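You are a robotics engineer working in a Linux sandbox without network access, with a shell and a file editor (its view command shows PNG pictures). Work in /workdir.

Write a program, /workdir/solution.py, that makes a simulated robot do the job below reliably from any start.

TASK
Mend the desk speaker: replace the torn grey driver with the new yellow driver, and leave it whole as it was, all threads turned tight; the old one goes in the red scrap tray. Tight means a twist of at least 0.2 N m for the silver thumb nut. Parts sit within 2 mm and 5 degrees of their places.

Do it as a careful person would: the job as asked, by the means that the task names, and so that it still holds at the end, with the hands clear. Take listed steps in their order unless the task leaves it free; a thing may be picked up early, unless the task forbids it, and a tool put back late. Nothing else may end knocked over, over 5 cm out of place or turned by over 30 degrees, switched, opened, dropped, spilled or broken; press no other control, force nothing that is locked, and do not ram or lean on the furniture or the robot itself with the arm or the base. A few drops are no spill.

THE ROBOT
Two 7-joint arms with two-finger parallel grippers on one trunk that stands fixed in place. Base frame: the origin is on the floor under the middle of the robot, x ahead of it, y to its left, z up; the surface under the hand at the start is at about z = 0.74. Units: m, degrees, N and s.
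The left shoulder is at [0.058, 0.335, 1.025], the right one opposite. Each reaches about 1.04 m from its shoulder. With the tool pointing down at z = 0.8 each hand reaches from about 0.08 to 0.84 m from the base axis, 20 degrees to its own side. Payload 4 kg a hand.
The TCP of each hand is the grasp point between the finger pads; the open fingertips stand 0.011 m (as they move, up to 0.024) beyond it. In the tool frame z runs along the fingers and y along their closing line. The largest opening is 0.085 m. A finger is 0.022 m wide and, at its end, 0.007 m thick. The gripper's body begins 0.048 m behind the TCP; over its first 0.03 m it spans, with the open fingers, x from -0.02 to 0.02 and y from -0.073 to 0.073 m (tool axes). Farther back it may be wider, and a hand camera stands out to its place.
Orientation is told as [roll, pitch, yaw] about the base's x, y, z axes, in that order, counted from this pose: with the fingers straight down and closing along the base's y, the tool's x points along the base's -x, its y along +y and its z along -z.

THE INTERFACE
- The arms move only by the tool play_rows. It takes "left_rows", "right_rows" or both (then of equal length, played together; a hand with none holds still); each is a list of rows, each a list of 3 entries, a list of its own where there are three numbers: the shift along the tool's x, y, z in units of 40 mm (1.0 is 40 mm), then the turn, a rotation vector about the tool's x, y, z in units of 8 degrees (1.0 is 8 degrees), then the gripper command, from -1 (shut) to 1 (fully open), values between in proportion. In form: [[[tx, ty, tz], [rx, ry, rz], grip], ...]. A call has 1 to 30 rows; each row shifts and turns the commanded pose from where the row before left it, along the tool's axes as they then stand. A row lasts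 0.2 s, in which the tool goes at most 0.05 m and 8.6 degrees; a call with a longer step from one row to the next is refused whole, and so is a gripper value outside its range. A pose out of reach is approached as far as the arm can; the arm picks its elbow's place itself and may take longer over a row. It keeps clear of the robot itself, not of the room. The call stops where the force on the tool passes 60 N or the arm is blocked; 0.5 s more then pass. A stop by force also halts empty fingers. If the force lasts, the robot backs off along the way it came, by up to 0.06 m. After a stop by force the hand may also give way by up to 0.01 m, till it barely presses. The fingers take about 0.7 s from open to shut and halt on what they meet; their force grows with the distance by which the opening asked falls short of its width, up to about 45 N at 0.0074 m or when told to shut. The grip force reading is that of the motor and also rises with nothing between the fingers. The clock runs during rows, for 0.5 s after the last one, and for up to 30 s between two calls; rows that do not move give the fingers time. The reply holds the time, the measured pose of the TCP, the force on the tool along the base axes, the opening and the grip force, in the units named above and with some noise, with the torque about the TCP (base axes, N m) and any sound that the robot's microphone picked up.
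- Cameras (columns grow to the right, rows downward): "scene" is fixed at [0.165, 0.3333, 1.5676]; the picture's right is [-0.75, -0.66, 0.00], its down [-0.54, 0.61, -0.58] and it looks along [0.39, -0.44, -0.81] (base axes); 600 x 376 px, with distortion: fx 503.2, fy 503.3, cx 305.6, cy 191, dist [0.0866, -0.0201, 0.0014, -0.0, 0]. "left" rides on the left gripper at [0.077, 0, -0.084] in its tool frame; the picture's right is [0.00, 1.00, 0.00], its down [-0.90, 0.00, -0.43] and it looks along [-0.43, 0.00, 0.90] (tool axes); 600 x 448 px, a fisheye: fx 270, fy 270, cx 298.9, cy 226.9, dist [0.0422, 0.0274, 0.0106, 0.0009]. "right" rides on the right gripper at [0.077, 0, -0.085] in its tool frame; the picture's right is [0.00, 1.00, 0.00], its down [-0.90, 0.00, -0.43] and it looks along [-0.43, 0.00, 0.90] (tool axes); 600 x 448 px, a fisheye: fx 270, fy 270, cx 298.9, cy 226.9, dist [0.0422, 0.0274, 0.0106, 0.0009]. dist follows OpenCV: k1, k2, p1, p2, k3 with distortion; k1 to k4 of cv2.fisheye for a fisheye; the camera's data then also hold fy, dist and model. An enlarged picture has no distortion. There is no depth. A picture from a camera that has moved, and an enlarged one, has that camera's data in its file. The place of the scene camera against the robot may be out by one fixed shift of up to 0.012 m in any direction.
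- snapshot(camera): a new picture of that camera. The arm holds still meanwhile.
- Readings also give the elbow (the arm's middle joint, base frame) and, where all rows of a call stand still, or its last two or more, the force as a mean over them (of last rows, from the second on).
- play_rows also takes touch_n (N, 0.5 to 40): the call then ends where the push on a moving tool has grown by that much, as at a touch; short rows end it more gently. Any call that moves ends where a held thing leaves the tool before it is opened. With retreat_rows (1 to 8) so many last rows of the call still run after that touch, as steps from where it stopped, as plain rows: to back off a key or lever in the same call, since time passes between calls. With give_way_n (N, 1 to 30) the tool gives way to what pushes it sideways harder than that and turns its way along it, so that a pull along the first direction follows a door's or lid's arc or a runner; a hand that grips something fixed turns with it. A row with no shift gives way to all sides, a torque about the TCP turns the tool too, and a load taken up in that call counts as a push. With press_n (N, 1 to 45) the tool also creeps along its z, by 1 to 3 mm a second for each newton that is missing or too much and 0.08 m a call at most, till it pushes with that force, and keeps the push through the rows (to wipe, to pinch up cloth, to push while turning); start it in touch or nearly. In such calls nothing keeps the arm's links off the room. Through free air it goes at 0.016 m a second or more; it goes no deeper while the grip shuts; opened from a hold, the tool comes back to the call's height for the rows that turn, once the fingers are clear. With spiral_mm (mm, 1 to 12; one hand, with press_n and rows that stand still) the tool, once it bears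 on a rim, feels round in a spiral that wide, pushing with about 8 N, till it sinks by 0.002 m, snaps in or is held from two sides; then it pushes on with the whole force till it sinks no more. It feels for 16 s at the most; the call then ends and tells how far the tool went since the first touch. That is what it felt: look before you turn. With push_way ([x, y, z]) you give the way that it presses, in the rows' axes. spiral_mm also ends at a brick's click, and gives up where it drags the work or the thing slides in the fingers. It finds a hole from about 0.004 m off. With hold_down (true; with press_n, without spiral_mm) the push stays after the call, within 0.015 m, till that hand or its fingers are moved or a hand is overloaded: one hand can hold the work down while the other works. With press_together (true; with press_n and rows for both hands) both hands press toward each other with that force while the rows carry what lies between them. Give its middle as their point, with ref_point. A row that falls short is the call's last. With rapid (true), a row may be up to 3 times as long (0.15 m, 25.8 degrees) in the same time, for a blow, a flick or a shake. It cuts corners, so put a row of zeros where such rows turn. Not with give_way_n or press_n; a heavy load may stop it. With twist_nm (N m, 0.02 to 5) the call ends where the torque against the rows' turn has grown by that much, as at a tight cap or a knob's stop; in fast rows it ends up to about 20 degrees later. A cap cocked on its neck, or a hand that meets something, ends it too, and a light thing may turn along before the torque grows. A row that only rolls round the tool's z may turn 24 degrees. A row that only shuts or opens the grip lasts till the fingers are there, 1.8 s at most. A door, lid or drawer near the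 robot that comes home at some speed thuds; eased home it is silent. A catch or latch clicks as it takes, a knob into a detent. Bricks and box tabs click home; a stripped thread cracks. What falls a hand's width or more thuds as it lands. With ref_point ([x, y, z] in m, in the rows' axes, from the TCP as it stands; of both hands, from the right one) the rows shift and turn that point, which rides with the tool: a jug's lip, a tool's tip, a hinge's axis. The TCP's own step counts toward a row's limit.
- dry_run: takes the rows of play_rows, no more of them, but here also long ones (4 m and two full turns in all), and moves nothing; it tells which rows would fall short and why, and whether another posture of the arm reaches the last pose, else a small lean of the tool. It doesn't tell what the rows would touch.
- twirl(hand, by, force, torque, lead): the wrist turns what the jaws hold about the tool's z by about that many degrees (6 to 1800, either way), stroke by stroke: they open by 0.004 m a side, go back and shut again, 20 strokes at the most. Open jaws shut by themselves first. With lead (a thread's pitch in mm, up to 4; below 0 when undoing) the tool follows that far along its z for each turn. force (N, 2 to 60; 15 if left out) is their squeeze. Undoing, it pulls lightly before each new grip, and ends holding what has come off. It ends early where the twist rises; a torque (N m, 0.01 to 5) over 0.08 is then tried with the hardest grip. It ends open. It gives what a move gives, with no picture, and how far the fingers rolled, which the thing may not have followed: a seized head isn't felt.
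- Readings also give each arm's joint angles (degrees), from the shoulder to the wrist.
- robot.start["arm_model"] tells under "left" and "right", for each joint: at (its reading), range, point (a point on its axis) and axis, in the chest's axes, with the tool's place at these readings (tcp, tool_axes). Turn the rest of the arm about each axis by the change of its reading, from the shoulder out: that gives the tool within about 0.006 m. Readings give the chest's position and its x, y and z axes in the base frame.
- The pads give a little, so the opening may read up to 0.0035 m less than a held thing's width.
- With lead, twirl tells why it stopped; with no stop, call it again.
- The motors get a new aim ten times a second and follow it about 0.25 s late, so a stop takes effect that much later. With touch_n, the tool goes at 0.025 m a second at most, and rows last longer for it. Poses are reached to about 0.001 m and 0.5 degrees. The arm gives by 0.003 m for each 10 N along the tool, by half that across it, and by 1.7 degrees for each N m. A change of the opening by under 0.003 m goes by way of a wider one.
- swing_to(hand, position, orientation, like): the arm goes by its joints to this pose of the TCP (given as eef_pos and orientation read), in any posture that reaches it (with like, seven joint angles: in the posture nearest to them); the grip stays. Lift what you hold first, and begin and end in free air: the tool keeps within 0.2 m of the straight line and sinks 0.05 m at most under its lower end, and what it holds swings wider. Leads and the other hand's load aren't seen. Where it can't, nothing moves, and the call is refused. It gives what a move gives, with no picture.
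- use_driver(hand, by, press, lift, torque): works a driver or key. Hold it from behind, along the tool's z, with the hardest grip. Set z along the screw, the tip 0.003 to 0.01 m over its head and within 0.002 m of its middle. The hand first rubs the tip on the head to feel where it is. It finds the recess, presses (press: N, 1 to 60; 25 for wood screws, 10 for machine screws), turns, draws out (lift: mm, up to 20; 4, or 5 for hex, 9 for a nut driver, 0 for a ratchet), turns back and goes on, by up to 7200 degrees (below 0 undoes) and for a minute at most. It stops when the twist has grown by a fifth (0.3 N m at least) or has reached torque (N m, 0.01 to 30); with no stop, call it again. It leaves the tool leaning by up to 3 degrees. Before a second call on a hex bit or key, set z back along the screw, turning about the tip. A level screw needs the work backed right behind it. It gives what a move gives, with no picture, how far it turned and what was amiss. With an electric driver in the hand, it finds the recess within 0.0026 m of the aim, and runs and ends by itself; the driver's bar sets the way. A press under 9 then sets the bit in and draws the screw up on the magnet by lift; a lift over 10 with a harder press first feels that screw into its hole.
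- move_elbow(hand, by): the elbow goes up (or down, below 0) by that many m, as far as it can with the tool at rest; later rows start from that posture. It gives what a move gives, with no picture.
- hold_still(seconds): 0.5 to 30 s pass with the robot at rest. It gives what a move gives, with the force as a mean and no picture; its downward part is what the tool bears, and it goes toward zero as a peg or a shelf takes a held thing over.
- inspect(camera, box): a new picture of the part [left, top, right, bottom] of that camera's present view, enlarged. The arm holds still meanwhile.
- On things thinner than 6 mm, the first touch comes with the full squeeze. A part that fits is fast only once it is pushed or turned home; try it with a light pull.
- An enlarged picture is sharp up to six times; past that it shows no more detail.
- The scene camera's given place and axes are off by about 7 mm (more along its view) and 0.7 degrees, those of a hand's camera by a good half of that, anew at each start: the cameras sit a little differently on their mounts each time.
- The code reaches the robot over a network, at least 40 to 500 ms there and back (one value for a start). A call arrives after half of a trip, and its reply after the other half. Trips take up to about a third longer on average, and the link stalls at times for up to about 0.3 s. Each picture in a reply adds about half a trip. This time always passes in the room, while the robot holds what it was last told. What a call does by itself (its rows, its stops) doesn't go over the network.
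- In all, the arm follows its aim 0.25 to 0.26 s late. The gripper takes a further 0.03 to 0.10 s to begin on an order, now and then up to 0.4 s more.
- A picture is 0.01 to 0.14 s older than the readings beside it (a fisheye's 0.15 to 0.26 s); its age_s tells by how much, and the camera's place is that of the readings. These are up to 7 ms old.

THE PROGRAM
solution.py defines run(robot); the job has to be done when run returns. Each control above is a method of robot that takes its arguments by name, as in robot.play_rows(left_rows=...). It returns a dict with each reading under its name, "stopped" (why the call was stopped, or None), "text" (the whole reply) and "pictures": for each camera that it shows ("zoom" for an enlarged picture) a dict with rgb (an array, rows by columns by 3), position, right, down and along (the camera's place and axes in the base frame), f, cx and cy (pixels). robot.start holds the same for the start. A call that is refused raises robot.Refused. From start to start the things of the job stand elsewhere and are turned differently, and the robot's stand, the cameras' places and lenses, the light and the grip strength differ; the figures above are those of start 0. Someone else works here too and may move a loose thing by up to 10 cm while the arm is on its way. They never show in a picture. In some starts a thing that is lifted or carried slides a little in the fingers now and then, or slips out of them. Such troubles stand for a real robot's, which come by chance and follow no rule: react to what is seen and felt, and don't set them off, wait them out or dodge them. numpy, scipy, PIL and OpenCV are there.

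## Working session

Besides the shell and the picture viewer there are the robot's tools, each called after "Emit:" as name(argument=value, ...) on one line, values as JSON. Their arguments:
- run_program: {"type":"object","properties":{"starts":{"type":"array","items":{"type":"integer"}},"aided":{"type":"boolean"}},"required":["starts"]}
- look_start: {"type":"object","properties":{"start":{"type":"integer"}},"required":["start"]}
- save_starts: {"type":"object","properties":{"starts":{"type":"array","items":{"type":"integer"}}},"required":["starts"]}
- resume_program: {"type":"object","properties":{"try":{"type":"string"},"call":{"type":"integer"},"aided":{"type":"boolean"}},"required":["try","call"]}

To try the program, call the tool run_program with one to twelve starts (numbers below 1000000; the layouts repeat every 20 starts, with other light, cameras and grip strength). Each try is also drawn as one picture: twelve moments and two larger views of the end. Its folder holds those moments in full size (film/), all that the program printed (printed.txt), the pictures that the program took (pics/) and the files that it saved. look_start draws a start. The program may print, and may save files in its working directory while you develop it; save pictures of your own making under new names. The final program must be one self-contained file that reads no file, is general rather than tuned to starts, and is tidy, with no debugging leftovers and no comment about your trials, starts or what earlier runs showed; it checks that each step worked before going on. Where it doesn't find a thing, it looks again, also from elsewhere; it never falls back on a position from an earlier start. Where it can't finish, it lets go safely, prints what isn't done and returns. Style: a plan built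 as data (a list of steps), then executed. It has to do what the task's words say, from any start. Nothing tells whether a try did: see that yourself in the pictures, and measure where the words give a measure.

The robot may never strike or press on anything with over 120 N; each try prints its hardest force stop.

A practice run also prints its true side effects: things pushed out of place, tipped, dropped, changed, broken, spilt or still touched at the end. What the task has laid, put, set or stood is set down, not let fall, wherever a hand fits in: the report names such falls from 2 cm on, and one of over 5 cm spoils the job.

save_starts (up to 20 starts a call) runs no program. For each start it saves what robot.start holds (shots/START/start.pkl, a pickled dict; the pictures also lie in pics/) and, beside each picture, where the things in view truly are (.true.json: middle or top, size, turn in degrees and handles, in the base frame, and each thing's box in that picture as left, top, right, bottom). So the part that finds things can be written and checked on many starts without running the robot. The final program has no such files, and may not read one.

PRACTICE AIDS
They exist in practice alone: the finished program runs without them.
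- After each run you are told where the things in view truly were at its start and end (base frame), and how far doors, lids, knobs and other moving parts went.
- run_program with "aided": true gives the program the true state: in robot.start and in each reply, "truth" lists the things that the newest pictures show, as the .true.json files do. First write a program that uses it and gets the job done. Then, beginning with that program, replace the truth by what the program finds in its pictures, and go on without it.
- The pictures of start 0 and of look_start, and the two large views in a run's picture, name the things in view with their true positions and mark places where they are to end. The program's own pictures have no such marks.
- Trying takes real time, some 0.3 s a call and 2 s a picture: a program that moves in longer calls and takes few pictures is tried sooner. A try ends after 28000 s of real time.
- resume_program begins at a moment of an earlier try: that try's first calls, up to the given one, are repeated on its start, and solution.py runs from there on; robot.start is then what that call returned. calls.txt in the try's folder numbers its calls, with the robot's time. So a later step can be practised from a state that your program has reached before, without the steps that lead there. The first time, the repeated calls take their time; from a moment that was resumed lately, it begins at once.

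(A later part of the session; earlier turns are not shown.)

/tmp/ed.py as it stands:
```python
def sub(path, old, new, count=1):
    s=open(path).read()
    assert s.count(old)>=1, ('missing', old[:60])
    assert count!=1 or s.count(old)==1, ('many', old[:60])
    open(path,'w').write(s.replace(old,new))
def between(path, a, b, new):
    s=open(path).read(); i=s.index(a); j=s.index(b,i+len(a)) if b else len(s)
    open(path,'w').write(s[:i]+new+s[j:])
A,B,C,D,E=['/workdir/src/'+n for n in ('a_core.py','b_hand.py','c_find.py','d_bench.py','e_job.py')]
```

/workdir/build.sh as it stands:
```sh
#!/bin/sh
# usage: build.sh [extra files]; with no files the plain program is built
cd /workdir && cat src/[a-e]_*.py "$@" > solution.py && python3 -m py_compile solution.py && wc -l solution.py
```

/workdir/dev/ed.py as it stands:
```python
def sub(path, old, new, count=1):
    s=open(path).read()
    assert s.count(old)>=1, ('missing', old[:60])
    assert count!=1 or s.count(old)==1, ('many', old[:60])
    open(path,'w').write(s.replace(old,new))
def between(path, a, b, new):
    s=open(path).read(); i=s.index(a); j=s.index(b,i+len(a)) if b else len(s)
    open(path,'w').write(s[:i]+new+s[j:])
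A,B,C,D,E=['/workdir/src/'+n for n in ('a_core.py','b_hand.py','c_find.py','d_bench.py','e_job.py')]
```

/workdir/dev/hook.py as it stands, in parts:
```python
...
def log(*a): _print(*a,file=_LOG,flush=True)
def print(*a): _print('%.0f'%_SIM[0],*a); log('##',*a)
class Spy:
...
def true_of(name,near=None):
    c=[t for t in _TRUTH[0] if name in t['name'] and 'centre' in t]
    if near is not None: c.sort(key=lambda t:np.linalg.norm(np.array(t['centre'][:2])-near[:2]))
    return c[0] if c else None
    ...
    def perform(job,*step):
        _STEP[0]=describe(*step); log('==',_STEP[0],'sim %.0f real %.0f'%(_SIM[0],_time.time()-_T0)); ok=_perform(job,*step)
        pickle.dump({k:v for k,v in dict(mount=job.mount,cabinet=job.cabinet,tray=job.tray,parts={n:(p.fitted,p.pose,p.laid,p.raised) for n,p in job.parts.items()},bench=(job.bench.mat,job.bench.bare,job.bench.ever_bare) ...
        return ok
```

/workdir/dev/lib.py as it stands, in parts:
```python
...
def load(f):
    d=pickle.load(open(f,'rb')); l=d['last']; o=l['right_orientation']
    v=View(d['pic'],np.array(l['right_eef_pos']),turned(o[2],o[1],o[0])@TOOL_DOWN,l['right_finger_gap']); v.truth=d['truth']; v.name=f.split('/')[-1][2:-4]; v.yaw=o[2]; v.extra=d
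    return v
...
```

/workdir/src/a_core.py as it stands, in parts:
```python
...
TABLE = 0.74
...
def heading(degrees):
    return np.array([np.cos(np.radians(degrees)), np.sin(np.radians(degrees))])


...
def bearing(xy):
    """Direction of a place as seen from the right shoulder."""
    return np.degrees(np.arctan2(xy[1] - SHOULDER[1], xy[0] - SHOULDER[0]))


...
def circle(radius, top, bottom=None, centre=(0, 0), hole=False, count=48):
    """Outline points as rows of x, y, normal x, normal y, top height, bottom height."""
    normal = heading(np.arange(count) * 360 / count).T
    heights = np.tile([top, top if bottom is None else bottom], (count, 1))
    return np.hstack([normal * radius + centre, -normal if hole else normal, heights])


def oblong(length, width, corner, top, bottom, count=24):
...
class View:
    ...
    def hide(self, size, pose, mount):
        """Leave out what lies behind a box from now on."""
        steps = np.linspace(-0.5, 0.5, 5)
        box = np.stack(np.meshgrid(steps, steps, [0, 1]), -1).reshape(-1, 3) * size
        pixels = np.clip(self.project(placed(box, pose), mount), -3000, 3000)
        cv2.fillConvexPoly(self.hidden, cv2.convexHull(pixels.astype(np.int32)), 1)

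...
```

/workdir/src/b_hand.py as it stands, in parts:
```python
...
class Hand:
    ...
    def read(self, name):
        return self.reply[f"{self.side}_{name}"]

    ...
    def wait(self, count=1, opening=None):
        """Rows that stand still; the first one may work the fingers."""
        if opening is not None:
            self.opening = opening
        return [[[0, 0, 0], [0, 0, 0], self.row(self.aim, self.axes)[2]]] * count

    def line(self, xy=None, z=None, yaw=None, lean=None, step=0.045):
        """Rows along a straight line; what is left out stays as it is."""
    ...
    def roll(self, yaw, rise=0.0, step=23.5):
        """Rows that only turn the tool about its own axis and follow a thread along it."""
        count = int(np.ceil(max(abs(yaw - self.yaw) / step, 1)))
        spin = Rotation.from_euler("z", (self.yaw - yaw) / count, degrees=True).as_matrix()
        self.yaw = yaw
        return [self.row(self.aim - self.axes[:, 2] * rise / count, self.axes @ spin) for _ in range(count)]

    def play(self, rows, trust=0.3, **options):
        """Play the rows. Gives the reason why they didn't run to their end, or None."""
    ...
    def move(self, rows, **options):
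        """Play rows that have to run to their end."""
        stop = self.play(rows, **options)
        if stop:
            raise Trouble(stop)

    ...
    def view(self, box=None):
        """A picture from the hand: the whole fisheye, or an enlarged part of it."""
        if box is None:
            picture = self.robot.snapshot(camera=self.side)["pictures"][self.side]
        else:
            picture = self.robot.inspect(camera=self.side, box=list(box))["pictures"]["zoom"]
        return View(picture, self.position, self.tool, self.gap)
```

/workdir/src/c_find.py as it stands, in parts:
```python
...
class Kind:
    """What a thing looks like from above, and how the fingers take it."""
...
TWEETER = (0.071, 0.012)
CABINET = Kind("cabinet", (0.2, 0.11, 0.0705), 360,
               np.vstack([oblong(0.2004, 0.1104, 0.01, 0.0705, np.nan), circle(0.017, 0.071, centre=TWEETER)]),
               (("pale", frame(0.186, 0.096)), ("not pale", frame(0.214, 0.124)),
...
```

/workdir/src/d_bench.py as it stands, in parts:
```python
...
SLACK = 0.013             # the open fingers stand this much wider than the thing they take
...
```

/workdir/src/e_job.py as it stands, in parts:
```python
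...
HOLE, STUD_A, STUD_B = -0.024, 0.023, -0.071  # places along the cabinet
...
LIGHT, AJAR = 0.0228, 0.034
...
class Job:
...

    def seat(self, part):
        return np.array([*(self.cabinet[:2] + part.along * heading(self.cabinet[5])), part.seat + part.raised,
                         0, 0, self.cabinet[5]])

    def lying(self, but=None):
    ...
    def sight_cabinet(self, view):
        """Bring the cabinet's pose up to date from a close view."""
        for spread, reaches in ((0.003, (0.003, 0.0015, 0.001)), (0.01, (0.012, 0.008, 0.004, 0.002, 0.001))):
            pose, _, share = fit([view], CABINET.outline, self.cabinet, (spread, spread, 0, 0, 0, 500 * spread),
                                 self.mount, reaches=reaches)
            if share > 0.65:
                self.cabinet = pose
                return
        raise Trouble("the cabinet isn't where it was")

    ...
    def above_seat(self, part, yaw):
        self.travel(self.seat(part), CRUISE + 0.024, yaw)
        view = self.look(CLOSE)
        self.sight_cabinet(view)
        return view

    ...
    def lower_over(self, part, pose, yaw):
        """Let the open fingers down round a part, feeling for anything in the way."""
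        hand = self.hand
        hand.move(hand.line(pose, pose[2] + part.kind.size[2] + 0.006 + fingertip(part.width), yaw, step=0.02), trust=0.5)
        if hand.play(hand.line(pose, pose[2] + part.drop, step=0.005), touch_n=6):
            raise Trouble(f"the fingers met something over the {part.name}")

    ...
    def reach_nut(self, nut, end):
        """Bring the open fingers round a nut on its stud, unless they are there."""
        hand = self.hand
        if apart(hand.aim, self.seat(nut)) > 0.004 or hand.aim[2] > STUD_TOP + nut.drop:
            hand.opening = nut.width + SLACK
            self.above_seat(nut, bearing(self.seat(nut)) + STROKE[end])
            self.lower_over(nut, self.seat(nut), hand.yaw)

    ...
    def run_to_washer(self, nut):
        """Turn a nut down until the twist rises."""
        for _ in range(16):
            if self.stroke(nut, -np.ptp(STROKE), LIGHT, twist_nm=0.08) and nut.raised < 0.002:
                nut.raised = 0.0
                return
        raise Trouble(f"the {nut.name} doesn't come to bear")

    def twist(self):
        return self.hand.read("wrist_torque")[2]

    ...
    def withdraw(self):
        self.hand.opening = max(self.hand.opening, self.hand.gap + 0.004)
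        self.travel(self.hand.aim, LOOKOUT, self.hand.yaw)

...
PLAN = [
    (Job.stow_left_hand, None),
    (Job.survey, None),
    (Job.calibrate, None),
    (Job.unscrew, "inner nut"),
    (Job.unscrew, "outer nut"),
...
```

```bash
cd /workdir/dev && cat > t_nutyaw.py <<'E'
import pickle,glob,sys,numpy as np
for run in sys.argv[1:]:
    print(run)
    for f in sorted(glob.glob('/workdir/runs/%s/z_*.pkl'%run)):
        d=pickle.load(open(f,'rb'))
        if not any(k in d['step'] for k in ('level','tighten','check')): continue
        print(f.split('/')[-1],d['step'],[(t['name'][:14],np.round(t['centre'],4).tolist(),t['yaw']) for t in d['truth'] if 'thumb' in t['name']],[t['yaw'] for t in d['truth'] if 'cabinet' in t['name']])
    print([t for t in d['truth'] if 'thumb' in t['name']][0])
E
python3 t_nutyaw.py 022_start1 022_start9 022_start13; grep -n twirl ../runs/003_start0/calls.txt ../runs/005_start0/calls.txt | cut -c1-220 | head; ls ../runs/022_start1 | grep -v "^[zs]_"
```

```text
022_start1
z_282_above_seat.pkl level inner nut [('silver thumb n', [0.484, -0.1, 0.847], -18.0), ('silver thumb n', [0.418, -0.167, 0.848], -70.0), ('black thumb nu', [0.282, 0.439, 0.747], -90.0), ('black thumb nu', [0.282, 0.501, 0.747], -90.0)] [-134.0]
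z_293_above_seat.pkl tighten outer nut [('silver thumb n', [0.485, -0.1, 0.847], -18.0), ('silver thumb n', [0.419, -0.167, 0.847], 19.0), ('black thumb nu', [0.282, 0.439, 0.747], -90.0), ('black thumb nu', [0.282, 0.501, 0.747], -90.0)] [-134.0]
z_307_above_seat.pkl tighten inner nut [('silver thumb n', [0.485, -0.101, 0.847], 137.0), ('silver thumb n', [0.419, -0.167, 0.847], 19.0), ('black thumb nu', [0.282, 0.439, 0.747], -90.0), ('black thumb nu', [0.282, 0.501, 0.747], -90.0)] [-135.0]
z_327_above_seat.pkl tighten outer nut [('silver thumb n', [0.485, -0.101, 0.847], 137.0), ('silver thumb n', [0.419, -0.167, 0.847], -13.0), ('black thumb nu', [0.282, 0.439, 0.747], -90.0), ('black thumb nu', [0.282, 0.501, 0.747], -90.0)] [-135.0]
z_344_above_seat.pkl check seated outer nut [('silver thumb n', [0.485, -0.101, 0.847], 130.0), ('silver thumb n', [0.419, -0.167, 0.847], -13.0), ('black thumb nu', [0.282, 0.439, 0.747], -90.0), ('black thumb nu', [0.282, 0.501, 0.747], -90.0)] [-135.0]
z_347_find.pkl check seated outer nut [('silver thumb n', [0.485, -0.101, 0.847], 130.0), ('silver thumb n', [0.419, -0.167, 0.847], -13.0), ('black thumb nu', [0.282, 0.439, 0.747], -90.0), ('black thumb nu', [0.282, 0.501, 0.747], -90.0)] [-135.0]
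z_349_above_seat.pkl check seated outer nut [('silver thumb n', [0.485, -0.101, 0.847], 130.0), ('silver thumb n', [0.419, -0.167, 0.847], -13.0), ('black thumb nu', [0.282, 0.439, 0.747], -90.0), ('black thumb nu', [0.282, 0.501, 0.747], -90.0)] [-135.0]
z_351_above_seat.pkl check seated inner nut [('silver thumb n', [0.485, -0.101, 0.847], 130.0), ('silver thumb n', [0.419, -0.167, 0.847], -13.0), ('black thumb nu', [0.282, 0.439, 0.747], -90.0), ('black thumb nu', [0.282, 0.501, 0.747], -90.0)] [-135.0]
{'name': 'silver thumb nut', 'centre': [0.485, -0.101, 0.847], 'size': [0.026, 0.026, 0.014], 'yaw': 130.0, 'tilt': 0, 'foot_top_z': [0.84, 0.854]}
022_start9
z_267_above_seat.pkl level inner nut [('silver thumb n', [0.435, -0.126, 0.847], -175.0), ('silver thumb n', [0.378, -0.2, 0.848], -132.0), ('black thumb nu', [0.282, 0.439, 0.747], -90.0), ('black thumb nu', [0.282, 0.501, 0.747], -90.0)] [-128.0]
z_278_above_seat.pkl tighten outer nut [('silver thumb n', [0.435, -0.127, 0.847], -175.0), ('silver thumb n', [0.378, -0.201, 0.847], -19.0), ('black thumb nu', [0.282, 0.439, 0.747], -90.0), ('black thumb nu', [0.282, 0.501, 0.747], -90.0)] [-128.0]
z_300_above_seat.pkl tighten inner nut [('silver thumb n', [0.435, -0.127, 0.847], -20.0), ('silver thumb n', [0.378, -0.201, 0.847], -19.0), ('black thumb nu', [0.282, 0.439, 0.747], -90.0), ('black thumb nu', [0.282, 0.501, 0.747], -90.0)] [-128.0]
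z_325_above_seat.pkl tighten outer nut [('silver thumb n', [0.437, -0.129, 0.847], -23.0), ('silver thumb n', [0.377, -0.201, 0.847], -74.0), ('black thumb nu', [0.282, 0.439, 0.747], -90.0), ('black thumb nu', [0.282, 0.501, 0.747], -90.0)] [-130.0]
z_334_above_seat.pkl check seated outer nut [('silver thumb n', [0.437, -0.129, 0.847], -23.0), ('silver thumb n', [0.377, -0.201, 0.847], -74.0), ('black thumb nu', [0.282, 0.439, 0.747], -90.0), ('black thumb nu', [0.282, 0.501, 0.747], -90.0)] [-130.0]
z_336_above_seat.pkl check seated inner nut [('silver thumb n', [0.437, -0.129, 0.847], -23.0), ('silver thumb n', [0.377, -0.201, 0.847], -74.0), ('black thumb nu', [0.282, 0.439, 0.747], -90.0), ('black thumb nu', [0.282, 0.501, 0.747], -90.0)] [-130.0]
{'name': 'silver thumb nut', 'centre': [0.437, -0.129, 0.847], 'size': [0.026, 0.026, 0.014], 'yaw': -23.0, 'tilt': 0, 'foot_top_z': [0.84, 0.854]}
022_start13
z_277_above_seat.pkl level inner nut [('silver thumb n', [0.474, -0.084, 0.847], -22.0), ('silver thumb n', [0.426, -0.165, 0.847], -99.0), ('black thumb nu', [0.282, 0.439, 0.747], -90.0), ('black thumb nu', [0.282, 0.501, 0.747], -90.0)] [-120.0]
z_288_above_seat.pkl tighten outer nut [('silver thumb n', [0.474, -0.084, 0.847], -22.0), ('silver thumb n', [0.427, -0.165, 0.847], 20.0), ('black thumb nu', [0.282, 0.439, 0.747], -90.0), ('black thumb nu', [0.282, 0.501, 0.747], -90.0)] [-120.0]
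z_305_above_seat.pkl tighten inner nut [('silver thumb n', [0.474, -0.083, 0.847], 129.0), ('silver thumb n', [0.426, -0.164, 0.847], 20.0), ('black thumb nu', [0.282, 0.439, 0.747], -90.0), ('black thumb nu', [0.282, 0.501, 0.747], -90.0)] [-120.0]
z_325_above_seat.pkl tighten outer nut [('silver thumb n', [0.474, -0.083, 0.847], 129.0), ('silver thumb n', [0.426, -0.164, 0.847], -17.0), ('black thumb nu', [0.282, 0.439, 0.747], -90.0), ('black thumb nu', [0.282, 0.501, 0.747], -90.0)] [-120.0]
z_334_above_seat.pkl check seated outer nut [('silver thumb n', [0.474, -0.083, 0.847], 126.0), ('silver thumb n', [0.426, -0.164, 0.847], -17.0), ('black thumb nu', [0.282, 0.439, 0.747], -90.0), ('black thumb nu', [0.282, 0.501, 0.747], -90.0)] [-120.0]
z_336_above_seat.pkl check seated inner nut [('silver thumb n', [0.474, -0.083, 0.847], 126.0), ('silver thumb n', [0.426, -0.164, 0.847], -17.0), ('black thumb nu', [0.282, 0.439, 0.747], -90.0), ('black thumb nu', [0.282, 0.501, 0.747], -90.0)] [-120.0]
{'name': 'silver thumb nut', 'centre': [0.474, -0.083, 0.847], 'size': [0.026, 0.026, 0.014], 'yaw': 126.0, 'tilt': 0, 'foot_top_z': [0.84, 0.854]}
../runs/003_start0/calls.txt:11:11 80.0 s twirl
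../runs/005_start0/calls.txt:11:11 78.7 s twirl
../runs/005_start0/calls.txt:14:14 150.7 s twirl
../runs/005_start0/calls.txt:16:16 217.5 s twirl
calls.txt
film
film.png
log.txt
pics
printed.txt
solution.py
```

```bash
cd /workdir && cat > dev/restore.py <<'E'


def restored(robot, path):
    job = Job(robot); s = pickle.load(open('/workdir/runs/'+path,'rb'))
    job.mount, job.cabinet, job.tray = s['mount'], s['cabinet'], s['tray']
    for n,(f,p,l,r) in s['parts'].items():
        part=job.parts[n]; part.fitted,part.pose,part.laid,part.raised=f,p,l,r
    job.bench.mat, job.bench.bare, job.bench.ever_bare = s['bench']
    return job
E
cat > dev/exp023.py <<'E'


def run(robot):
    job=restored(robot,'022_start9/s_276.pkl'); h=job.hand; R=job.robot
    def tr(nut):
        R.snapshot(camera='scene'); t=true_of('silver thumb',job.seat(nut)); c=true_of('cabinet')
        return t['yaw'],t['tilt'],c['yaw']
    def probe(nut,n,by,limit):
        for k in range(n):
            h.play(h.roll(h.yaw-by)+h.wait(3),trust=0); t1=job.twist(); f=h.read('ft_force'); snd=h.reply.get('sound')
            ts=[]
            for _ in range(3): ts.append(R.hold_still(seconds=0.5)['right_wrist_torque'][2])
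            log('PROBE',nut.name,'hand %.0f'%h.yaw,'nut,tilt,cab',tr(nut),'T',t1,ts,'F',f,'gap',h.gap,snd)
            if snd or min(ts)>limit: break
    A,B=job.parts['inner nut'],job.parts['outer nut']
    for nut in (B,A):
        job.reach_nut(nut,1); job.run_to_washer(nut); log('PROBE start',h.yaw,tr(nut))
        h.move(h.wait(1,0),trust=0)
        h.move(h.line(z=h.aim[2]-0.005,step=0.002)+h.wait(3),trust=0)
        probe(nut,18,5,0.33)
        h.move(h.line(z=h.aim[2]+0.005,step=0.002)+h.wait(1,AJAR),trust=0)
    for nut in (B,A):
        job.reach_nut(nut,1); log('PROBE start',h.yaw,tr(nut))
        h.move(h.wait(1,0),trust=0)
        for tw in (0.3,0.4):
            s=h.play(h.roll(h.yaw-40,step=2),trust=1.0,press_n=15,twist_nm=tw); log('PROBE twist',tw,s,'hand %.0f'%h.yaw,tr(nut),job.twist(),h.read('ft_force'),h.reply.get('sound'))
        h.move(h.wait(1,AJAR),trust=0)
    job.reach_nut(B,1); log('PROBE start',h.yaw,tr(B))
    h.move(h.wait(1,0),trust=0)
    h.move(h.line(z=h.aim[2]-0.008,step=0.002)+h.wait(3),trust=0)
    probe(B,16,5,0.8)
    h.move(h.line(z=h.aim[2]+0.008,step=0.002)+h.wait(1,AJAR),trust=0)
    job.withdraw()
E
./build.sh dev/hook.py dev/restore.py dev/exp023.py; sed -n 274,278p runs/022_start9/calls.txt; ls runs/022_start9/s_*
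```

```text
1134 solution.py
274 706.8 s play_rows
275 708.1 s play_rows
276 709.2 s play_rows
277 712.2 s play_rows
278 712.4 s inspect
runs/022_start9/s_001.pkl
runs/022_start9/s_003.pkl
runs/022_start9/s_011.pkl
runs/022_start9/s_046.pkl
runs/022_start9/s_081.pkl
runs/022_start9/s_091.pkl
runs/022_start9/s_101.pkl
runs/022_start9/s_111.pkl
runs/022_start9/s_121.pkl
runs/022_start9/s_134.pkl
runs/022_start9/s_146.pkl
runs/022_start9/s_158.pkl
runs/022_start9/s_170.pkl
runs/022_start9/s_182.pkl
runs/022_start9/s_194.pkl
runs/022_start9/s_210.pkl
runs/022_start9/s_225.pkl
runs/022_start9/s_248.pkl
runs/022_start9/s_265.pkl
runs/022_start9/s_276.pkl
runs/022_start9/s_298.pkl
runs/022_start9/s_323.pkl
runs/022_start9/s_332.pkl
runs/022_start9/s_334.pkl
runs/022_start9/s_336.pkl
runs/022_start9/s_337.pkl
```

Emit:
resume_program(try="022_start9", call=276, aided=true)

```text
start 9: the program crashed; ended at 715 s after 2 calls; force stops 2, the hardest at 63 N; side effects: none; picture: runs/023_start9/film.png
truly, at the start (base frame, m): wooden speaker cabinet middle [0.391, -0.182, 0.796], turned -130.0 degrees; new yellow driver middle [0.46, -0.327, 0.758], turned -82.0 degrees; black clamp plate middle [0.407, -0.163, 0.82], turned -130.0 degrees; silver grille middle [0.407, -0.163, 0.826], turned -130.0 degrees; red rubber washer middle [0.437, -0.128, 0.835], turned -130.0 degrees; red rubber washer middle [0.376, -0.199, 0.835], turned -130.0 degrees; silver thumb nut middle [0.437, -0.127, 0.847], turned -130.0 degrees; silver thumb nut middle [0.376, -0.199, 0.847], turned -130.0 degrees; torn grey driver middle [0.407, -0.163, 0.8], turned -130.0 degrees; scrap top [0.445, 0.035, 0.744], turned 33.0 degrees; desk speaker leaflet middle [0.673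, -0.222, 0.873], turned -94.0 degrees; red scrap tray middle [0.445, 0.035, 0.755], turned 33.0 degrees
truly, at the end (base frame, m): wooden speaker cabinet middle [0.37, -0.165, 0.796], turned -126.0 degrees; new yellow driver middle [0.462, -0.327, 0.758], turned -82.0 degrees; black clamp plate middle [0.273, -0.059, 0.742], turned -90.0 degrees; silver grille middle [0.29, 0.09, 0.745], turned -90.0 degrees; red rubber washer middle [0.519, -0.09, 0.744], turned -110.0 degrees; red rubber washer middle [0.342, -0.319, 0.744], turned -113.0 degrees; silver thumb nut middle [0.518, -0.036, 0.747], turned -115.0 degrees; silver thumb nut middle [0.499, -0.216, 0.747], turned -95.0 degrees; torn grey driver middle [0.384, -0.146, 0.8], turned -126.0 degrees; scrap top [0.445, 0.035, 0.744], turned 33.0 degrees; red scrap tray middle [0.445, 0.035, 0.755], turned 33.0 degrees; desk speaker leaflet middle [0.673, -0.222, 0.873], turned -94.0 degrees; black thumb nut middle [0.282, 0.439, 0.747], turned -90.0 degrees; yellow buffer middle [0.342, 0.45, 0.746], turned -90.0 degrees; black thumb nut middle [0.282, 0.501, 0.747], turned -90.0 degrees; yellow buffer middle [0.342, 0.505, 0.746], turned -90.0 degrees
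Traceback (most recent call last):
  File "solution.py", line 1118, in run
    job.reach_nut(nut,1); job.run_to_washer(nut); log('PROBE start',h.yaw,tr(nut))
    ~~~~~~~~~~~~~^^^^^^^
  File "solution.py", line 766, in reach_nut
    self.above_seat(nut, bearing(self.seat(nut)) + STROKE[end])
    ~~~~~~~~~~~~~~~^^^^^^^^^^^^^^^^^^^^^^^^^^^^^^^^^^^^^^^^^^^^
  File "solution.py", line 642, in above_seat
    self.sight_cabinet(view)
    ~~~~~~~~~~~~~~~~~~^^^^^^
  File "solution.py", line 619, in sight_cabinet
    raise Trouble("the cabinet isn't where it was")
<run_path>.Trouble: the cabinet isn't where it was
```

```bash
cd /workdir && cat > dev/exp024.py <<'E'


def run(robot):
    job=Job(robot); h=job.hand; R=job.robot
    for step in PLAN[:3]: perform(job,*step)
    def tr(nut):
        R.snapshot(camera='scene'); t=true_of('silver thumb',job.seat(nut)); c=true_of('cabinet')
        return t and (t['yaw'],t['tilt'],c['yaw'])
    def probe(nut,n,by,limit):
        for k in range(n):
            h.play(h.roll(h.yaw-by)+h.wait(3),trust=0); t1=job.twist(); f=h.read('ft_force'); snd=h.reply.get('sound')
            ts=[]
            for _ in range(3): ts.append(R.hold_still(seconds=0.5)['right_wrist_torque'][2])
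            log('PROBE',nut.name,'hand %.0f'%h.yaw,'nut,tilt,cab',tr(nut),'T',t1,ts,'F',f,'gap',h.gap,snd)
            if snd or min(ts)>limit: break
    A,B=job.parts['inner nut'],job.parts['outer nut']
    for nut in (A,B):
        h.opening=nut.width+SLACK
        job.above_seat(nut,bearing(job.seat(nut))-250); job.lower_over(nut,job.seat(nut),h.yaw)
        log('PROBE start',h.yaw,tr(nut))
        h.move(h.wait(1,0),trust=0)
        h.move(h.line(z=h.aim[2]-0.006,step=0.002)+h.wait(3),trust=0)
        probe(nut,6,-3,9); probe(nut,3,-20,9)
        h.move(h.line(z=h.aim[2]+0.006,step=0.002)+h.wait(1,AJAR),trust=0)
    for nut in (B,A):
        job.reach_nut(nut,1); job.run_to_washer(nut); log('PROBE start',h.yaw,tr(nut))
        h.move(h.wait(1,0),trust=0)
        h.move(h.line(z=h.aim[2]-0.006,step=0.002)+h.wait(3),trust=0)
        probe(nut,14,5,0.3)
        h.move(h.line(z=h.aim[2]+0.006,step=0.002)+h.wait(1,AJAR),trust=0)
    for nut in (B,A):
        job.reach_nut(nut,1); log('PROBE start',h.yaw,tr(nut))
        h.move(h.wait(1,0),trust=0)
        for tw in (0.3,0.4):
            s=h.play(h.roll(h.yaw-40,step=2),trust=1.0,press_n=15,twist_nm=tw); log('PROBE twist',tw,s,'hand %.0f'%h.yaw,tr(nut),job.twist(),h.read('ft_force'),h.reply.get('sound'))
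        h.move(h.wait(1,AJAR),trust=0)
    job.reach_nut(B,1); log('PROBE start',h.yaw,tr(B))
    h.move(h.wait(1,0),trust=0)
    h.move(h.line(z=h.aim[2]-0.01,step=0.002)+h.wait(3),trust=0)
    probe(B,16,5,0.9)
    h.move(h.line(z=h.aim[2]+0.01,step=0.002)+h.wait(1,AJAR),trust=0)
    job.withdraw()
E
cd dev && python3 - <<'E'
from ed import *
sub(C,"oblong(0.2004, 0.1104, 0.01, 0.0705, np.nan), circle(0.017, 0.071, centre=TWEETER)","oblong(0.2004, 0.1104, 0.01, 0.0695, 0.061), circle(0.017, 0.07, centre=TWEETER)")
sub(C,'CABINET = Kind("cabinet", (0.2, 0.11, 0.0705)','CABINET = Kind("cabinet", (0.2, 0.11, 0.07)')
sub(E,'''        """Bring the cabinet's pose up to date from a close view."""
''','''        """Bring the cabinet's pose up to date from a close view."""
        for along, size in ((HOLE, (0.124, 0.06, 0.021)), (STUD_A, (0.026, 0.026, 0.05))):
            view.hide(size, self.on_cabinet(along, TABLE + 0.07), self.mount)
''')
sub(E,'''    def seat(self, part):
        return np.array([*(self.cabinet[:2] + part.along * heading(self.cabinet[5])), part.seat + part.raised,
                         0, 0, self.cabinet[5]])
''','''    def on_cabinet(self, along, z):
        return np.array([*(self.cabinet[:2] + along * heading(self.cabinet[5])), z, 0, 0, self.cabinet[5]])

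    def seat(self, part):
        return self.on_cabinet(part.along, part.seat + part.raised)
''')
E
cd .. && ./build.sh dev/hook.py dev/restore.py dev/exp024.py
```

```text
1147 solution.py
```

Emit:
run_program(starts=[1,7,13], aided=true)

```text
start 1: the program ran to its end; ended at 330 s after 319 calls; force stops 0; side effects: none; picture: runs/024_start1/film.png
truly, at the start (base frame, m): wooden speaker cabinet middle [0.435, -0.152, 0.796], turned -135.0 degrees; new yellow driver middle [0.447, -0.336, 0.758], turned -103.0 degrees; black clamp plate middle [0.452, -0.135, 0.82], turned -135.0 degrees; silver grille middle [0.452, -0.135, 0.826], turned -135.0 degrees; red rubber washer middle [0.486, -0.102, 0.835], turned -135.0 degrees; red rubber washer middle [0.419, -0.169, 0.835], turned -135.0 degrees; silver thumb nut middle [0.486, -0.102, 0.847], turned -135.0 degrees; silver thumb nut middle [0.419, -0.169, 0.847], turned -135.0 degrees; torn grey driver middle [0.452, -0.135, 0.8], turned -135.0 degrees; scrap top [0.51, 0.105, 0.744], turned -90.0 degrees; red scrap tray middle [0.51, 0.105, 0.755], turned -90.0 degrees; desk speaker leaflet middle [0.671, -0.181, 0.873], turned -91.0 degrees; press plate middle [0.495, 0.315, 0.757], turned -90.0 degrees; red silicone pad middle [0.325, 0.305, 0.744], turned 0.0 degrees
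truly, at the end (base frame, m): wooden speaker cabinet middle [0.438, -0.15, 0.796], turned -135.0 degrees; new yellow driver middle [0.447, -0.336, 0.758], turned -103.0 degrees; black clamp plate middle [0.454, -0.133, 0.82], turned -135.0 degrees; silver grille middle [0.454, -0.133, 0.826], turned -135.0 degrees; red rubber washer middle [0.488, -0.1, 0.835], turned -138.0 degrees; red rubber washer middle [0.421, -0.166, 0.835], turned -135.0 degrees; silver thumb nut middle [0.488, -0.1, 0.847], turned -135.0 degrees; silver thumb nut middle [0.421, -0.166, 0.847], turned -135.0 degrees; torn grey driver middle [0.455, -0.133, 0.8], turned -135.0 degrees; scrap top [0.51, 0.105, 0.744], turned -90.0 degrees; desk speaker leaflet middle [0.671, -0.181, 0.873], turned -91.0 degrees; yellow buffer middle [0.342, 0.45, 0.746], turned -90.0 degrees; black thumb nut middle [0.282, 0.439, 0.747], turned -90.0 degrees; yellow buffer middle [0.342, 0.505, 0.746], turned -90.0 degrees; black thumb nut middle [0.282, 0.501, 0.747], turned -90.0 degrees; red silicone pad middle [0.325, 0.305, 0.744], turned 0.0 degrees

start 7: the program ran to its end; ended at 433 s after 354 calls; force stops 0; side effects: none; picture: runs/024_start7/film.png
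truly, at the start (base frame, m): wooden speaker cabinet middle [0.409, -0.09, 0.796], turned -100.0 degrees; new yellow driver middle [0.48, -0.182, 0.758], turned -77.0 degrees; black clamp plate middle [0.413, -0.066, 0.82], turned -100.0 degrees; silver grille middle [0.413, -0.066, 0.826], turned -100.0 degrees; red rubber washer middle [0.422, -0.02, 0.835], turned -100.0 degrees; red rubber washer middle [0.405, -0.113, 0.835], turned -100.0 degrees; silver thumb nut middle [0.422, -0.02, 0.847], turned -100.0 degrees; silver thumb nut middle [0.405, -0.113, 0.847], turned -100.0 degrees; torn grey driver middle [0.413, -0.066, 0.8], turned -100.0 degrees; scrap top [0.431, 0.127, 0.744], turned 103.0 degrees; red scrap tray middle [0.431, 0.127, 0.755], turned 103.0 degrees; desk speaker leaflet middle [0.686, -0.084, 0.873], turned -101.0 degrees
truly, at the end (base frame, m): wooden speaker cabinet middle [0.409, -0.089, 0.796], turned -101.0 degrees; new yellow driver middle [0.48, -0.182, 0.758], turned -77.0 degrees; black clamp plate middle [0.414, -0.066, 0.82], turned -101.0 degrees; silver grille middle [0.414, -0.066, 0.826], turned -101.0 degrees; red rubber washer middle [0.423, -0.02, 0.835], turned -103.0 degrees; red rubber washer middle [0.405, -0.112, 0.835], turned -101.0 degrees; silver thumb nut middle [0.423, -0.019, 0.847], turned -101.0 degrees; silver thumb nut middle [0.405, -0.112, 0.847], turned -101.0 degrees; torn grey driver middle [0.414, -0.065, 0.8], turned -101.0 degrees; scrap top [0.431, 0.127, 0.744], turned 103.0 degrees; red scrap tray middle [0.431, 0.127, 0.755], turned 103.0 degrees; desk speaker leaflet middle [0.686, -0.084, 0.873], turned -101.0 degrees; red silicone pad middle [0.375, 0.455, 0.744], turned 0.0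 degrees; black thumb nut middle [0.332, 0.589, 0.747], turned -90.0 degrees; yellow buffer middle [0.392, 0.6, 0.746], turned -90.0 degrees; press plate middle [0.545, 0.465, 0.757], turned -90.0 degrees

start 13: the program ran to its end; ended at 441 s after 359 calls; force stops 0; side effects: none; picture: runs/024_start13/film.png
truly, at the start (base frame, m): wooden speaker cabinet middle [0.438, -0.146, 0.796], turned -122.0 degrees; new yellow driver middle [0.465, -0.349, 0.758], turned -97.0 degrees; black clamp plate middle [0.45, -0.126, 0.82], turned -122.0 degrees; silver grille middle [0.45, -0.126, 0.826], turned -122.0 degrees; red rubber washer middle [0.475, -0.086, 0.835], turned -122.0 degrees; red rubber washer middle [0.426, -0.166, 0.835], turned -122.0 degrees; silver thumb nut middle [0.475, -0.086, 0.847], turned -122.0 degrees; silver thumb nut middle [0.426, -0.166, 0.847], turned -122.0 degrees; torn grey driver middle [0.45, -0.126, 0.8], turned -122.0 degrees; scrap top [0.51, 0.105, 0.744], turned -90.0 degrees; red scrap tray middle [0.51, 0.105, 0.755], turned -90.0 degrees; desk speaker leaflet middle [0.694, -0.126, 0.873], turned -89.0 degrees; press plate middle [0.495, 0.315, 0.757], turned -90.0 degrees; red silicone pad middle [0.325, 0.305, 0.744], turned 0.0 degrees
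truly, at the end (base frame, m): wooden speaker cabinet middle [0.439, -0.144, 0.796], turned -123.0 degrees; new yellow driver middle [0.465, -0.349, 0.758], turned -97.0 degrees; black clamp plate middle [0.452, -0.124, 0.82], turned -123.0 degrees; silver grille middle [0.451, -0.124, 0.826], turned -123.0 degrees; red rubber washer middle [0.477, -0.085, 0.835], turned -125.0 degrees; red rubber washer middle [0.426, -0.164, 0.835], turned -119.0 degrees; silver thumb nut middle [0.477, -0.084, 0.847], turned -123.0 degrees; silver thumb nut middle [0.427, -0.163, 0.847], turned -123.0 degrees; torn grey driver middle [0.452, -0.124, 0.8], turned -123.0 degrees; scrap top [0.51, 0.105, 0.744], turned -90.0 degrees; desk speaker leaflet middle [0.694, -0.126, 0.873], turned -89.0 degrees; black thumb nut middle [0.282, 0.439, 0.747], turned -90.0 degrees; yellow buffer middle [0.342, 0.45, 0.746], turned -90.0 degrees; black thumb nut middle [0.282, 0.501, 0.747], turned -90.0 degrees; yellow buffer middle [0.342, 0.505, 0.746], turned -90.0 degrees; red scrap tray middle [0.51, 0.105, 0.755], turned -90.0 degrees
```

```bash
cd /workdir && for s in 1 7; do echo "### $s"; grep PROBE runs/024_start$s/log.txt | sed 's/PROBE //; s/nut,tilt,cab //; s/ None$//; s/stopped in row/row/; s/(right hand): //; s/; the commanded pose is now the measured one//' | cut -c1-150; done
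```

```text
### 1
start -225.23653676279798 (-135.0, 0, -135.0)
inner nut hand -222 (-135.0, 0, -135.0) T -0.14 [-0.14, -0.11, -0.11] F [-2.9, 0.7, 13.6] gap 0.0262
inner nut hand -219 (-135.0, 0, -135.0) T -0.06 [-0.03, 0.0, 0.04] F [-0.2, 1.0, 11.2] gap 0.0254
inner nut hand -216 (-135.0, 0, -135.0) T 0.01 [0.14, 0.17, 0.1] F [-1.1, 0.0, 9.6] gap 0.0254
inner nut hand -213 (-135.0, 0, -135.0) T -0.03 [-0.02, 0.06, 0.06] F [-0.7, -1.0, 7.6] gap 0.0248
inner nut hand -210 (-135.0, 0, -135.0) T -0.19 [-0.16, -0.06, -0.05] F [-0.8, -0.6, 7.8] gap 0.0248
inner nut hand -207 (-134.0, 0, -135.0) T -0.29 [-0.24, -0.24, -0.23] F [-0.6, 0.4, 8.9] gap 0.0248
inner nut hand -187 (-115.0, 0, -135.0) T -0.13 [-0.12, -0.15, -0.12] F [-0.9, -0.2, 9.1] gap 0.0248
inner nut hand -167 (-94.0, 0, -135.0) T -0.02 [-0.01, 0.0, -0.05] F [-0.9, 0.8, 8.8] gap 0.0248
inner nut hand -147 (-74.0, 0, -135.0) T -0.01 [0.0, -0.03, -0.02] F [-0.1, 0.1, 9.6] gap 0.0248
start -221.53235463550496 (-135.0, 0, -135.0)
outer nut hand -219 (-135.0, 0, -135.0) T -0.08 [-0.03, -0.01, 0.02] F [0.6, -1.3, 10.4] gap 0.0259
outer nut hand -216 (-135.0, 0, -135.0) T 0.04 [0.08, 0.11, 0.12] F [0.2, -1.0, 8.2] gap 0.0259
outer nut hand -213 (-135.0, 0, -135.0) T -0.03 [-0.06, -0.01, 0.01] F [-0.1, -0.8, 8.7] gap 0.0252
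outer nut hand -210 (-135.0, 0, -135.0) T -0.26 [-0.17, -0.16, -0.14] F [-0.3, -1.0, 8.8] gap 0.0249
outer nut hand -207 (-133.0, 0, -135.0) T -0.31 [-0.29, -0.24, -0.22] F [-1.4, -0.8, 9.7] gap 0.0251
outer nut hand -204 (-131.0, 0, -135.0) T -0.3 [-0.33, -0.22, -0.25] F [0.0, 0.7, 8.4] gap 0.0251
outer nut hand -184 (-111.0, 0, -135.0) T -0.1 [-0.05, -0.05, -0.09] F [-0.7, -0.9, 8.0] gap 0.0251
outer nut hand -164 (-91.0, 0, -135.0) T -0.03 [0.02, -0.05, -0.03] F [0.3, -0.5, 9.5] gap 0.0251
outer nut hand -144 (-70.0, 0, -135.0) T -0.03 [-0.06, 0.01, -0.01] F [0.6, -0.1, 7.5] gap 0.0251
start -154.4 (-110.0, 0, -135.0)
outer nut hand -159 (-114.0, 0, -135.0) T 0.07 [0.03, -0.04, -0.01] F [-2.6, -1.6, 11.6] gap 0.0251
outer nut hand -164 (-119.0, 0, -135.0) T 0.18 [0.13, 0.18, 0.17] F [-2.3, -2.3, 11.4] gap 0.0253
outer nut hand -169 (-123.0, 0, -135.0) T 0.19 [0.19, 0.17, 0.19] F [-3.2, -2.1, 11.8] gap 0.0253
outer nut hand -174 (-127.0, 0, -135.0) T 0.29 [0.24, 0.14, 0.1] F [-3.6, -2.1, 11.8] gap 0.0253
outer nut hand -179 (-131.0, 0, -135.0) T 0.29 [0.2, 0.11, 0.09] F [-1.0, -1.2, 10.7] gap 0.0253
outer nut hand -184 (-135.0, 0, -135.0) T 0.42 [0.32, 0.28, 0.24] F [-0.2, -1.3, 8.5] gap 0.0253
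outer nut hand -189 (-135.0, 0, -135.0) T 0.41 [0.35, 0.33, 0.32] F [0.9, 0.6, 7.3] gap 0.0257
start -150.4 (-106.0, 0, -135.0)
inner nut hand -155 (-110.0, 0, -135.0) T 0.06 [0.05, 0.06, 0.06] F [-2.3, -3.1, 14.3] gap 0.025
inner nut hand -160 (-115.0, 0, -135.0) T 0.12 [0.08, 0.09, 0.07] F [-2.3, -2.3, 15.1] gap 0.025
inner nut hand -165 (-119.0, 0, -135.0) T 0.14 [0.16, 0.13, 0.12] F [-2.9, -1.8, 13.6] gap 0.0252
inner nut hand -170 (-123.0, 0, -135.0) T 0.17 [0.2, 0.16, 0.15] F [-3.1, -2.2, 12.5] gap 0.0252
inner nut hand -175 (-127.0, 0, -135.0) T 0.25 [0.22, 0.18, 0.15] F [-3.5, -1.9, 14.0] gap 0.0252
inner nut hand -180 (-132.0, 0, -135.0) T 0.26 [0.24, 0.22, 0.15] F [-2.7, -2.5, 11.4] gap 0.0252
inner nut hand -185 (-135.0, 0, -135.0) T 0.39 [0.26, 0.23, 0.25] F [-2.0, -2.7, 12.1] gap 0.0252
inner nut hand -190 (-135.0, 0, -135.0) T 0.39 [0.34, 0.32, 0.32] F [-0.9, -2.4, 10.9] gap 0.0253
start -101.48256980561172 (-135.0, 0, -135.0)
twist 0.3 row 12 the torque grew by the amount asked hand -122 (-135.0, 0, -135.0) -0.13 [-1.0, -0.5, -0.1]
twist 0.4 row 3 the torque grew by the amount asked hand -124 (-135.0, 0, -135.0) -0.07 [0.0, -0.5, 0.3]
start -105.20379061618245 (-135.0, 0, -135.0)
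twist 0.3 row 10 the torque grew by the amount asked hand -122 (-135.0, 0, -135.0) -0.19 [-0.1, 0.8, -0.1]
twist 0.4 row 3 the torque grew by the amount asked hand -124 (-135.0, 0, -135.0) -0.09 [0.7, 0.9, 0.8]
start -101.50204360627248 (-135.0, 0, -135.0)
outer nut hand -107 (-135.0, 0, -135.0) T 0.12 [0.09, 0.11, 0.08] F [-0.8, -2.8, 15.8] gap 0.0258
outer nut hand -112 (-135.0, 0, -135.0) T 0.11 [0.07, 0.07, 0.04] F [0.0, -1.6, 13.5] gap 0.0257
outer nut hand -117 (-135.0, 0, -135.0) T 0.01 [0.0, -0.02, 0.0] F [1.6, -1.8, 11.4] gap 0.0249
outer nut hand -122 (-135.0, 0, -135.0) T 0.25 [0.21, 0.25, 0.24] F [1.4, -1.0, 10.6] gap 0.025
outer nut hand -127 (-135.0, 0, -135.0) T 0.41 [0.36, 0.27, 0.25] F [0.6, -0.5, 9.8] gap 0.0253
outer nut hand -132 (-135.0, 0, -135.0) T 0.37 [0.32, 0.36, 0.33] F [1.5, -0.7, 8.3] gap 0.0256
outer nut hand -137 (-135.0, 0, -135.0) T 0.21 [0.22, 0.24, 0.2] F [1.5, -1.4, 9.2] gap 0.0256
outer nut hand -142 (-135.0, 0, -135.0) T 0.12 [0.1, 0.1, 0.09] F [0.6, -0.2, 8.6] gap 0.0256
outer nut hand -147 (-135.0, 0, -135.0) T 0.07 [0.04, 0.02, -0.02] F [0.9, -0.5, 7.3] gap 0.0252
outer nut hand -152 (-135.0, 0, -135.0) T 0.27 [0.27, 0.21, 0.2] F [1.7, -0.7, 5.5] gap 0.0247
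outer nut hand -157 (-135.0, 0, -135.0) T 0.44 [0.26, 0.23, 0.21] F [1.9, -1.6, 5.1] gap 0.0256
outer nut hand -162 (-136.0, 0, -135.0) T 0.33 [0.32, 0.36, 0.33] F [1.1, -1.6, 6.1] gap 0.0256
outer nut hand -167 (-136.0, 0, -135.0) T 0.23 [0.25, 0.24, 0.23] F [0.2, -1.4, 4.7] gap 0.0256
outer nut hand -172 (-135.0, 0, -135.0) T 0.16 [0.1, 0.12, 0.08] F [0.6, -2.8, 4.5] gap 0.0256
outer nut hand -177 (-135.0, 0, -135.0) T 0.04 [0.03, -0.03, 0.01] F [0.1, -1.8, 4.2] gap 0.0253
outer nut hand -182 (-136.0, 0, -135.0) T 0.32 [0.31, 0.28, 0.27] F [-0.4, 0.0, 2.6] gap 0.025
### 7
start -217.26943042929923 (-100.0, 0, -100.0)
inner nut hand -214 (-100.0, 0, -100.0) T 0.01 [0.03, 0.03, 0.05] F [-5.7, 0.8, 12.3] gap 0.0255
inner nut hand -211 (-100.0, 0, -100.0) T -0.04 [-0.02, 0.0, 0.09] F [-5.3, 1.4, 11.3] gap 0.0255
inner nut hand -208 (-100.0, 0, -100.0) T -0.1 [-0.08, 0.0, 0.03] F [-3.4, 1.1, 8.6] gap 0.0253
inner nut hand -205 (-100.0, 0, -100.0) T -0.16 [-0.2, -0.17, -0.12] F [-0.9, 1.2, 8.4] gap 0.0249
inner nut hand -202 (-100.0, 0, -100.0) T -0.26 [-0.24, -0.23, -0.27] F [-1.4, 0.6, 8.6] gap 0.0251
inner nut hand -199 (-98.0, 0, -100.0) T -0.27 [-0.21, -0.2, -0.16] F [-1.0, 1.3, 6.5] gap 0.0251
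inner nut hand -179 (-78.0, 0, -100.0) T -0.08 [-0.11, -0.06, -0.05] F [-1.7, 1.7, 8.6] gap 0.0251
inner nut hand -159 (-57.0, 0, -100.0) T 0.0 [-0.02, -0.04, -0.04] F [-1.7, 0.3, 9.0] gap 0.0251
inner nut hand -139 (-37.0, 0, -100.0) T -0.02 [-0.01, -0.03, -0.03] F [-1.9, 1.2, 9.7] gap 0.0251
start -209.06868849836016 (-100.0, 0, -100.0)
outer nut hand -206 (-100.0, 0, -100.0) T -0.07 [-0.09, -0.03, 0.06] F [-2.7, 0.2, 11.0] gap 0.0252
outer nut hand -203 (-100.0, 0, -100.0) T -0.29 [-0.18, -0.13, -0.16] F [-0.3, 1.5, 10.6] gap 0.0252
outer nut hand -200 (-98.0, 0, -100.0) T -0.2 [-0.22, -0.21, -0.14] F [-1.0, 0.6, 8.8] gap 0.0252
outer nut hand -197 (-96.0, 0, -100.0) T -0.3 [-0.21, -0.15, -0.12] F [-1.8, 0.7, 10.3] gap 0.0252
outer nut hand -194 (-93.0, 0, -100.0) T -0.22 [-0.19, -0.18, -0.15] F [0.3, 0.8, 9.3] gap 0.0252
outer nut hand -191 (-90.0, 0, -100.0) T -0.18 [-0.17, -0.12, -0.09] F [-1.3, 2.1, 9.6] gap 0.0252
outer nut hand -171 (-70.0, 0, -100.0) T 0.01 [-0.05, -0.06, -0.04] F [-0.8, 0.0, 8.4] gap 0.0252
outer nut hand -151 (-49.0, 0, -100.0) T -0.02 [-0.04, -0.01, -0.05] F [-0.9, -0.2, 8.7] gap 0.0252
outer nut hand -131 (-29.0, 0, -100.0) T -0.01 [-0.01, -0.04, -0.04] F [-0.4, -0.1, 8.6] gap 0.0252
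start -140.2 (-67.0, 0, -100.0)
outer nut hand -145 (-71.0, 0, -100.0) T 0.03 [-0.01, 0.0, -0.01] F [-5.6, -6.0, 12.4] gap 0.025
outer nut hand -150 (-76.0, 0, -100.0) T 0.0 [-0.01, -0.05, -0.08] F [-4.4, -3.1, 10.1] gap 0.025
outer nut hand -155 (-80.0, 0, -100.0) T 0.07 [0.06, 0.01, -0.02] F [-5.3, -2.9, 9.6] gap 0.025
outer nut hand -160 (-85.0, 0, -100.0) T 0.16 [0.07, 0.06, 0.08] F [-2.5, -2.1, 9.1] gap 0.0249
outer nut hand -165 (-88.0, 0, -101.0) T 0.19 [0.12, 0.06, 0.04] F [-6.0, -2.7, 13.1] gap 0.0253
outer nut hand -170 (-92.0, 0, -101.0) T 0.25 [0.19, 0.19, 0.18] F [-3.4, -2.8, 11.6] gap 0.0253
outer nut hand -175 (-97.0, 0, -101.0) T 0.26 [0.19, 0.08, 0.07] F [-3.0, -1.7, 10.1] gap 0.0253
outer nut hand -180 (-101.0, 0, -101.0) T 0.31 [0.21, 0.16, 0.14] F [-2.2, -0.8, 8.0] gap 0.0253
outer nut hand -185 (-101.0, 0, -101.0) T 0.37 [0.34, 0.32, 0.33] F [-1.8, 0.4, 7.4] gap 0.0255
start -121.19999999999999 (-57.0, 0, -101.0)
inner nut hand -126 (-62.0, 0, -101.0) T 0.04 [0.04, -0.04, -0.02] F [-1.5, -3.4, 13.9] gap 0.026
inner nut hand -131 (-65.0, 0, -101.0) T 0.01 [0.01, -0.02, 0.0] F [-2.6, -2.5, 13.8] gap 0.026
inner nut hand -136 (-69.0, 0, -101.0) T 0.02 [-0.01, -0.02, -0.05] F [-1.9, -0.4, 10.2] gap 0.0254
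inner nut hand -141 (-73.0, 0, -101.0) T -0.01 [-0.02, -0.02, -0.02] F [-1.3, -0.5, 10.8] gap 0.0254
inner nut hand -146 (-76.0, 0, -101.0) T 0.07 [0.03, -0.06, -0.09] F [-1.0, -1.1, 8.6] gap 0.0254
inner nut hand -151 (-78.0, 0, -101.0) T 0.09 [0.02, 0.02, 0.01] F [-0.4, -0.8, 9.4] gap 0.0251
inner nut hand -156 (-82.0, 0, -101.0) T 0.13 [0.13, 0.1, 0.09] F [-1.0, -1.5, 7.7] gap 0.0251
inner nut hand -161 (-85.0, 0, -101.0) T 0.14 [0.14, 0.14, 0.13] F [-1.3, 0.0, 8.6] gap 0.0248
inner nut hand -166 (-89.0, 0, -101.0) T 0.17 [0.15, 0.18, 0.2] F [-1.0, -1.2, 8.4] gap 0.0255
inner nut hand -171 (-93.0, 0, -101.0) T 0.28 [0.25, 0.15, 0.12] F [-0.8, -0.9, 7.4] gap 0.0255
inner nut hand -176 (-97.0, 0, -101.0) T 0.29 [0.17, 0.16, 0.15] F [-1.5, -0.2, 8.7] gap 0.0255
inner nut hand -181 (-101.0, 0, -101.0) T 0.34 [0.19, 0.19, 0.14] F [-0.7, 0.5, 8.2] gap 0.0255
inner nut hand -186 (-101.0, 0, -101.0) T 0.35 [0.31, 0.32, 0.36] F [0.1, -0.7, 5.1] gap 0.0254
start -89.29507753521109 (-101.0, 0, -101.0)
twist 0.3 row 2 the torque grew by the amount asked hand -90 (-101.0, 0, -101.0) -0.03 [-0.2, 0.1, 0.7]
twist 0.4 row 3 the torque grew by the amount asked hand -91 (-101.0, 0, -101.0) -0.03 [0.9, -0.8, 1.4]
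start -97.35012636643447 (-101.0, 0, -101.0)
twist 0.3 row 2 the torque grew by the amount asked hand -98 (-101.0, 0, -101.0) -0.14 [-2.0, 0.8, -0.3]
twist 0.4 row 12 the torque grew by the amount asked hand -120 (-101.0, 0, -101.0) 0.0 [-0.1, -0.1, 0.6]
start -89.30496960511962 (-101.0, 0, -101.0)
outer nut hand -94 (-101.0, 0, -101.0) T 0.19 [0.14, 0.11, 0.14] F [-2.1, -4.5, 17.6] gap 0.0254
outer nut hand -99 (-101.0, 0, -101.0) T 0.21 [0.24, 0.22, 0.23] F [-0.6, -1.3, 14.5] gap 0.0259
outer nut hand -104 (-101.0, 0, -101.0) T 0.16 [0.13, 0.11, 0.11] F [0.0, -1.3, 13.2] gap 0.0254
outer nut hand -109 (-101.0, 0, -101.0) T 0.1 [0.06, 0.08, 0.06] F [1.0, -0.9, 11.6] gap 0.0254
outer nut hand -114 (-101.0, 0, -101.0) T 0.11 [0.08, 0.03, 0.04] F [1.6, 1.0, 7.7] gap 0.0253
outer nut hand -119 (-101.0, 0, -101.0) T 0.38 [0.32, 0.26, 0.22] F [1.0, 0.0, 8.3] gap 0.0253
outer nut hand -124 (-101.0, 0, -101.0) T 0.35 [0.33, 0.33, 0.3] F [0.8, -1.0, 9.4] gap 0.0256
outer nut hand -129 (-101.0, 0, -101.0) T 0.29 [0.28, 0.29, 0.27] F [0.9, -0.5, 8.8] gap 0.0256
outer nut hand -134 (-101.0, 0, -101.0) T 0.17 [0.19, 0.19, 0.16] F [1.1, -1.0, 6.5] gap 0.0256
outer nut hand -139 (-101.0, 0, -101.0) T 0.16 [0.08, 0.09, 0.13] F [1.2, -0.3, 8.1] gap 0.0256
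outer nut hand -144 (-101.0, 0, -101.0) T 0.11 [0.06, 0.0, -0.04] F [-0.6, -2.0, 8.2] gap 0.0253
outer nut hand -149 (-101.0, 0, -101.0) T 0.33 [0.29, 0.26, 0.18] F [1.1, 0.4, 5.8] gap 0.0253
outer nut hand -154 (-101.0, 0, -101.0) T 0.4 [0.36, 0.38, 0.32] F [0.0, -0.5, 4.5] gap 0.0255
outer nut hand -159 (-102.0, 0, -101.0) T 0.28 [0.31, 0.25, 0.29] F [1.5, 0.5, 5.3] gap 0.0255
outer nut hand -164 (-102.0, 0, -101.0) T 0.25 [0.2, 0.2, 0.18] F [-0.4, -0.6, 5.1] gap 0.0255
outer nut hand -169 (-102.0, 0, -101.0) T 0.14 [0.15, 0.13, 0.1] F [0.8, 1.7, 5.6] gap 0.0255
```

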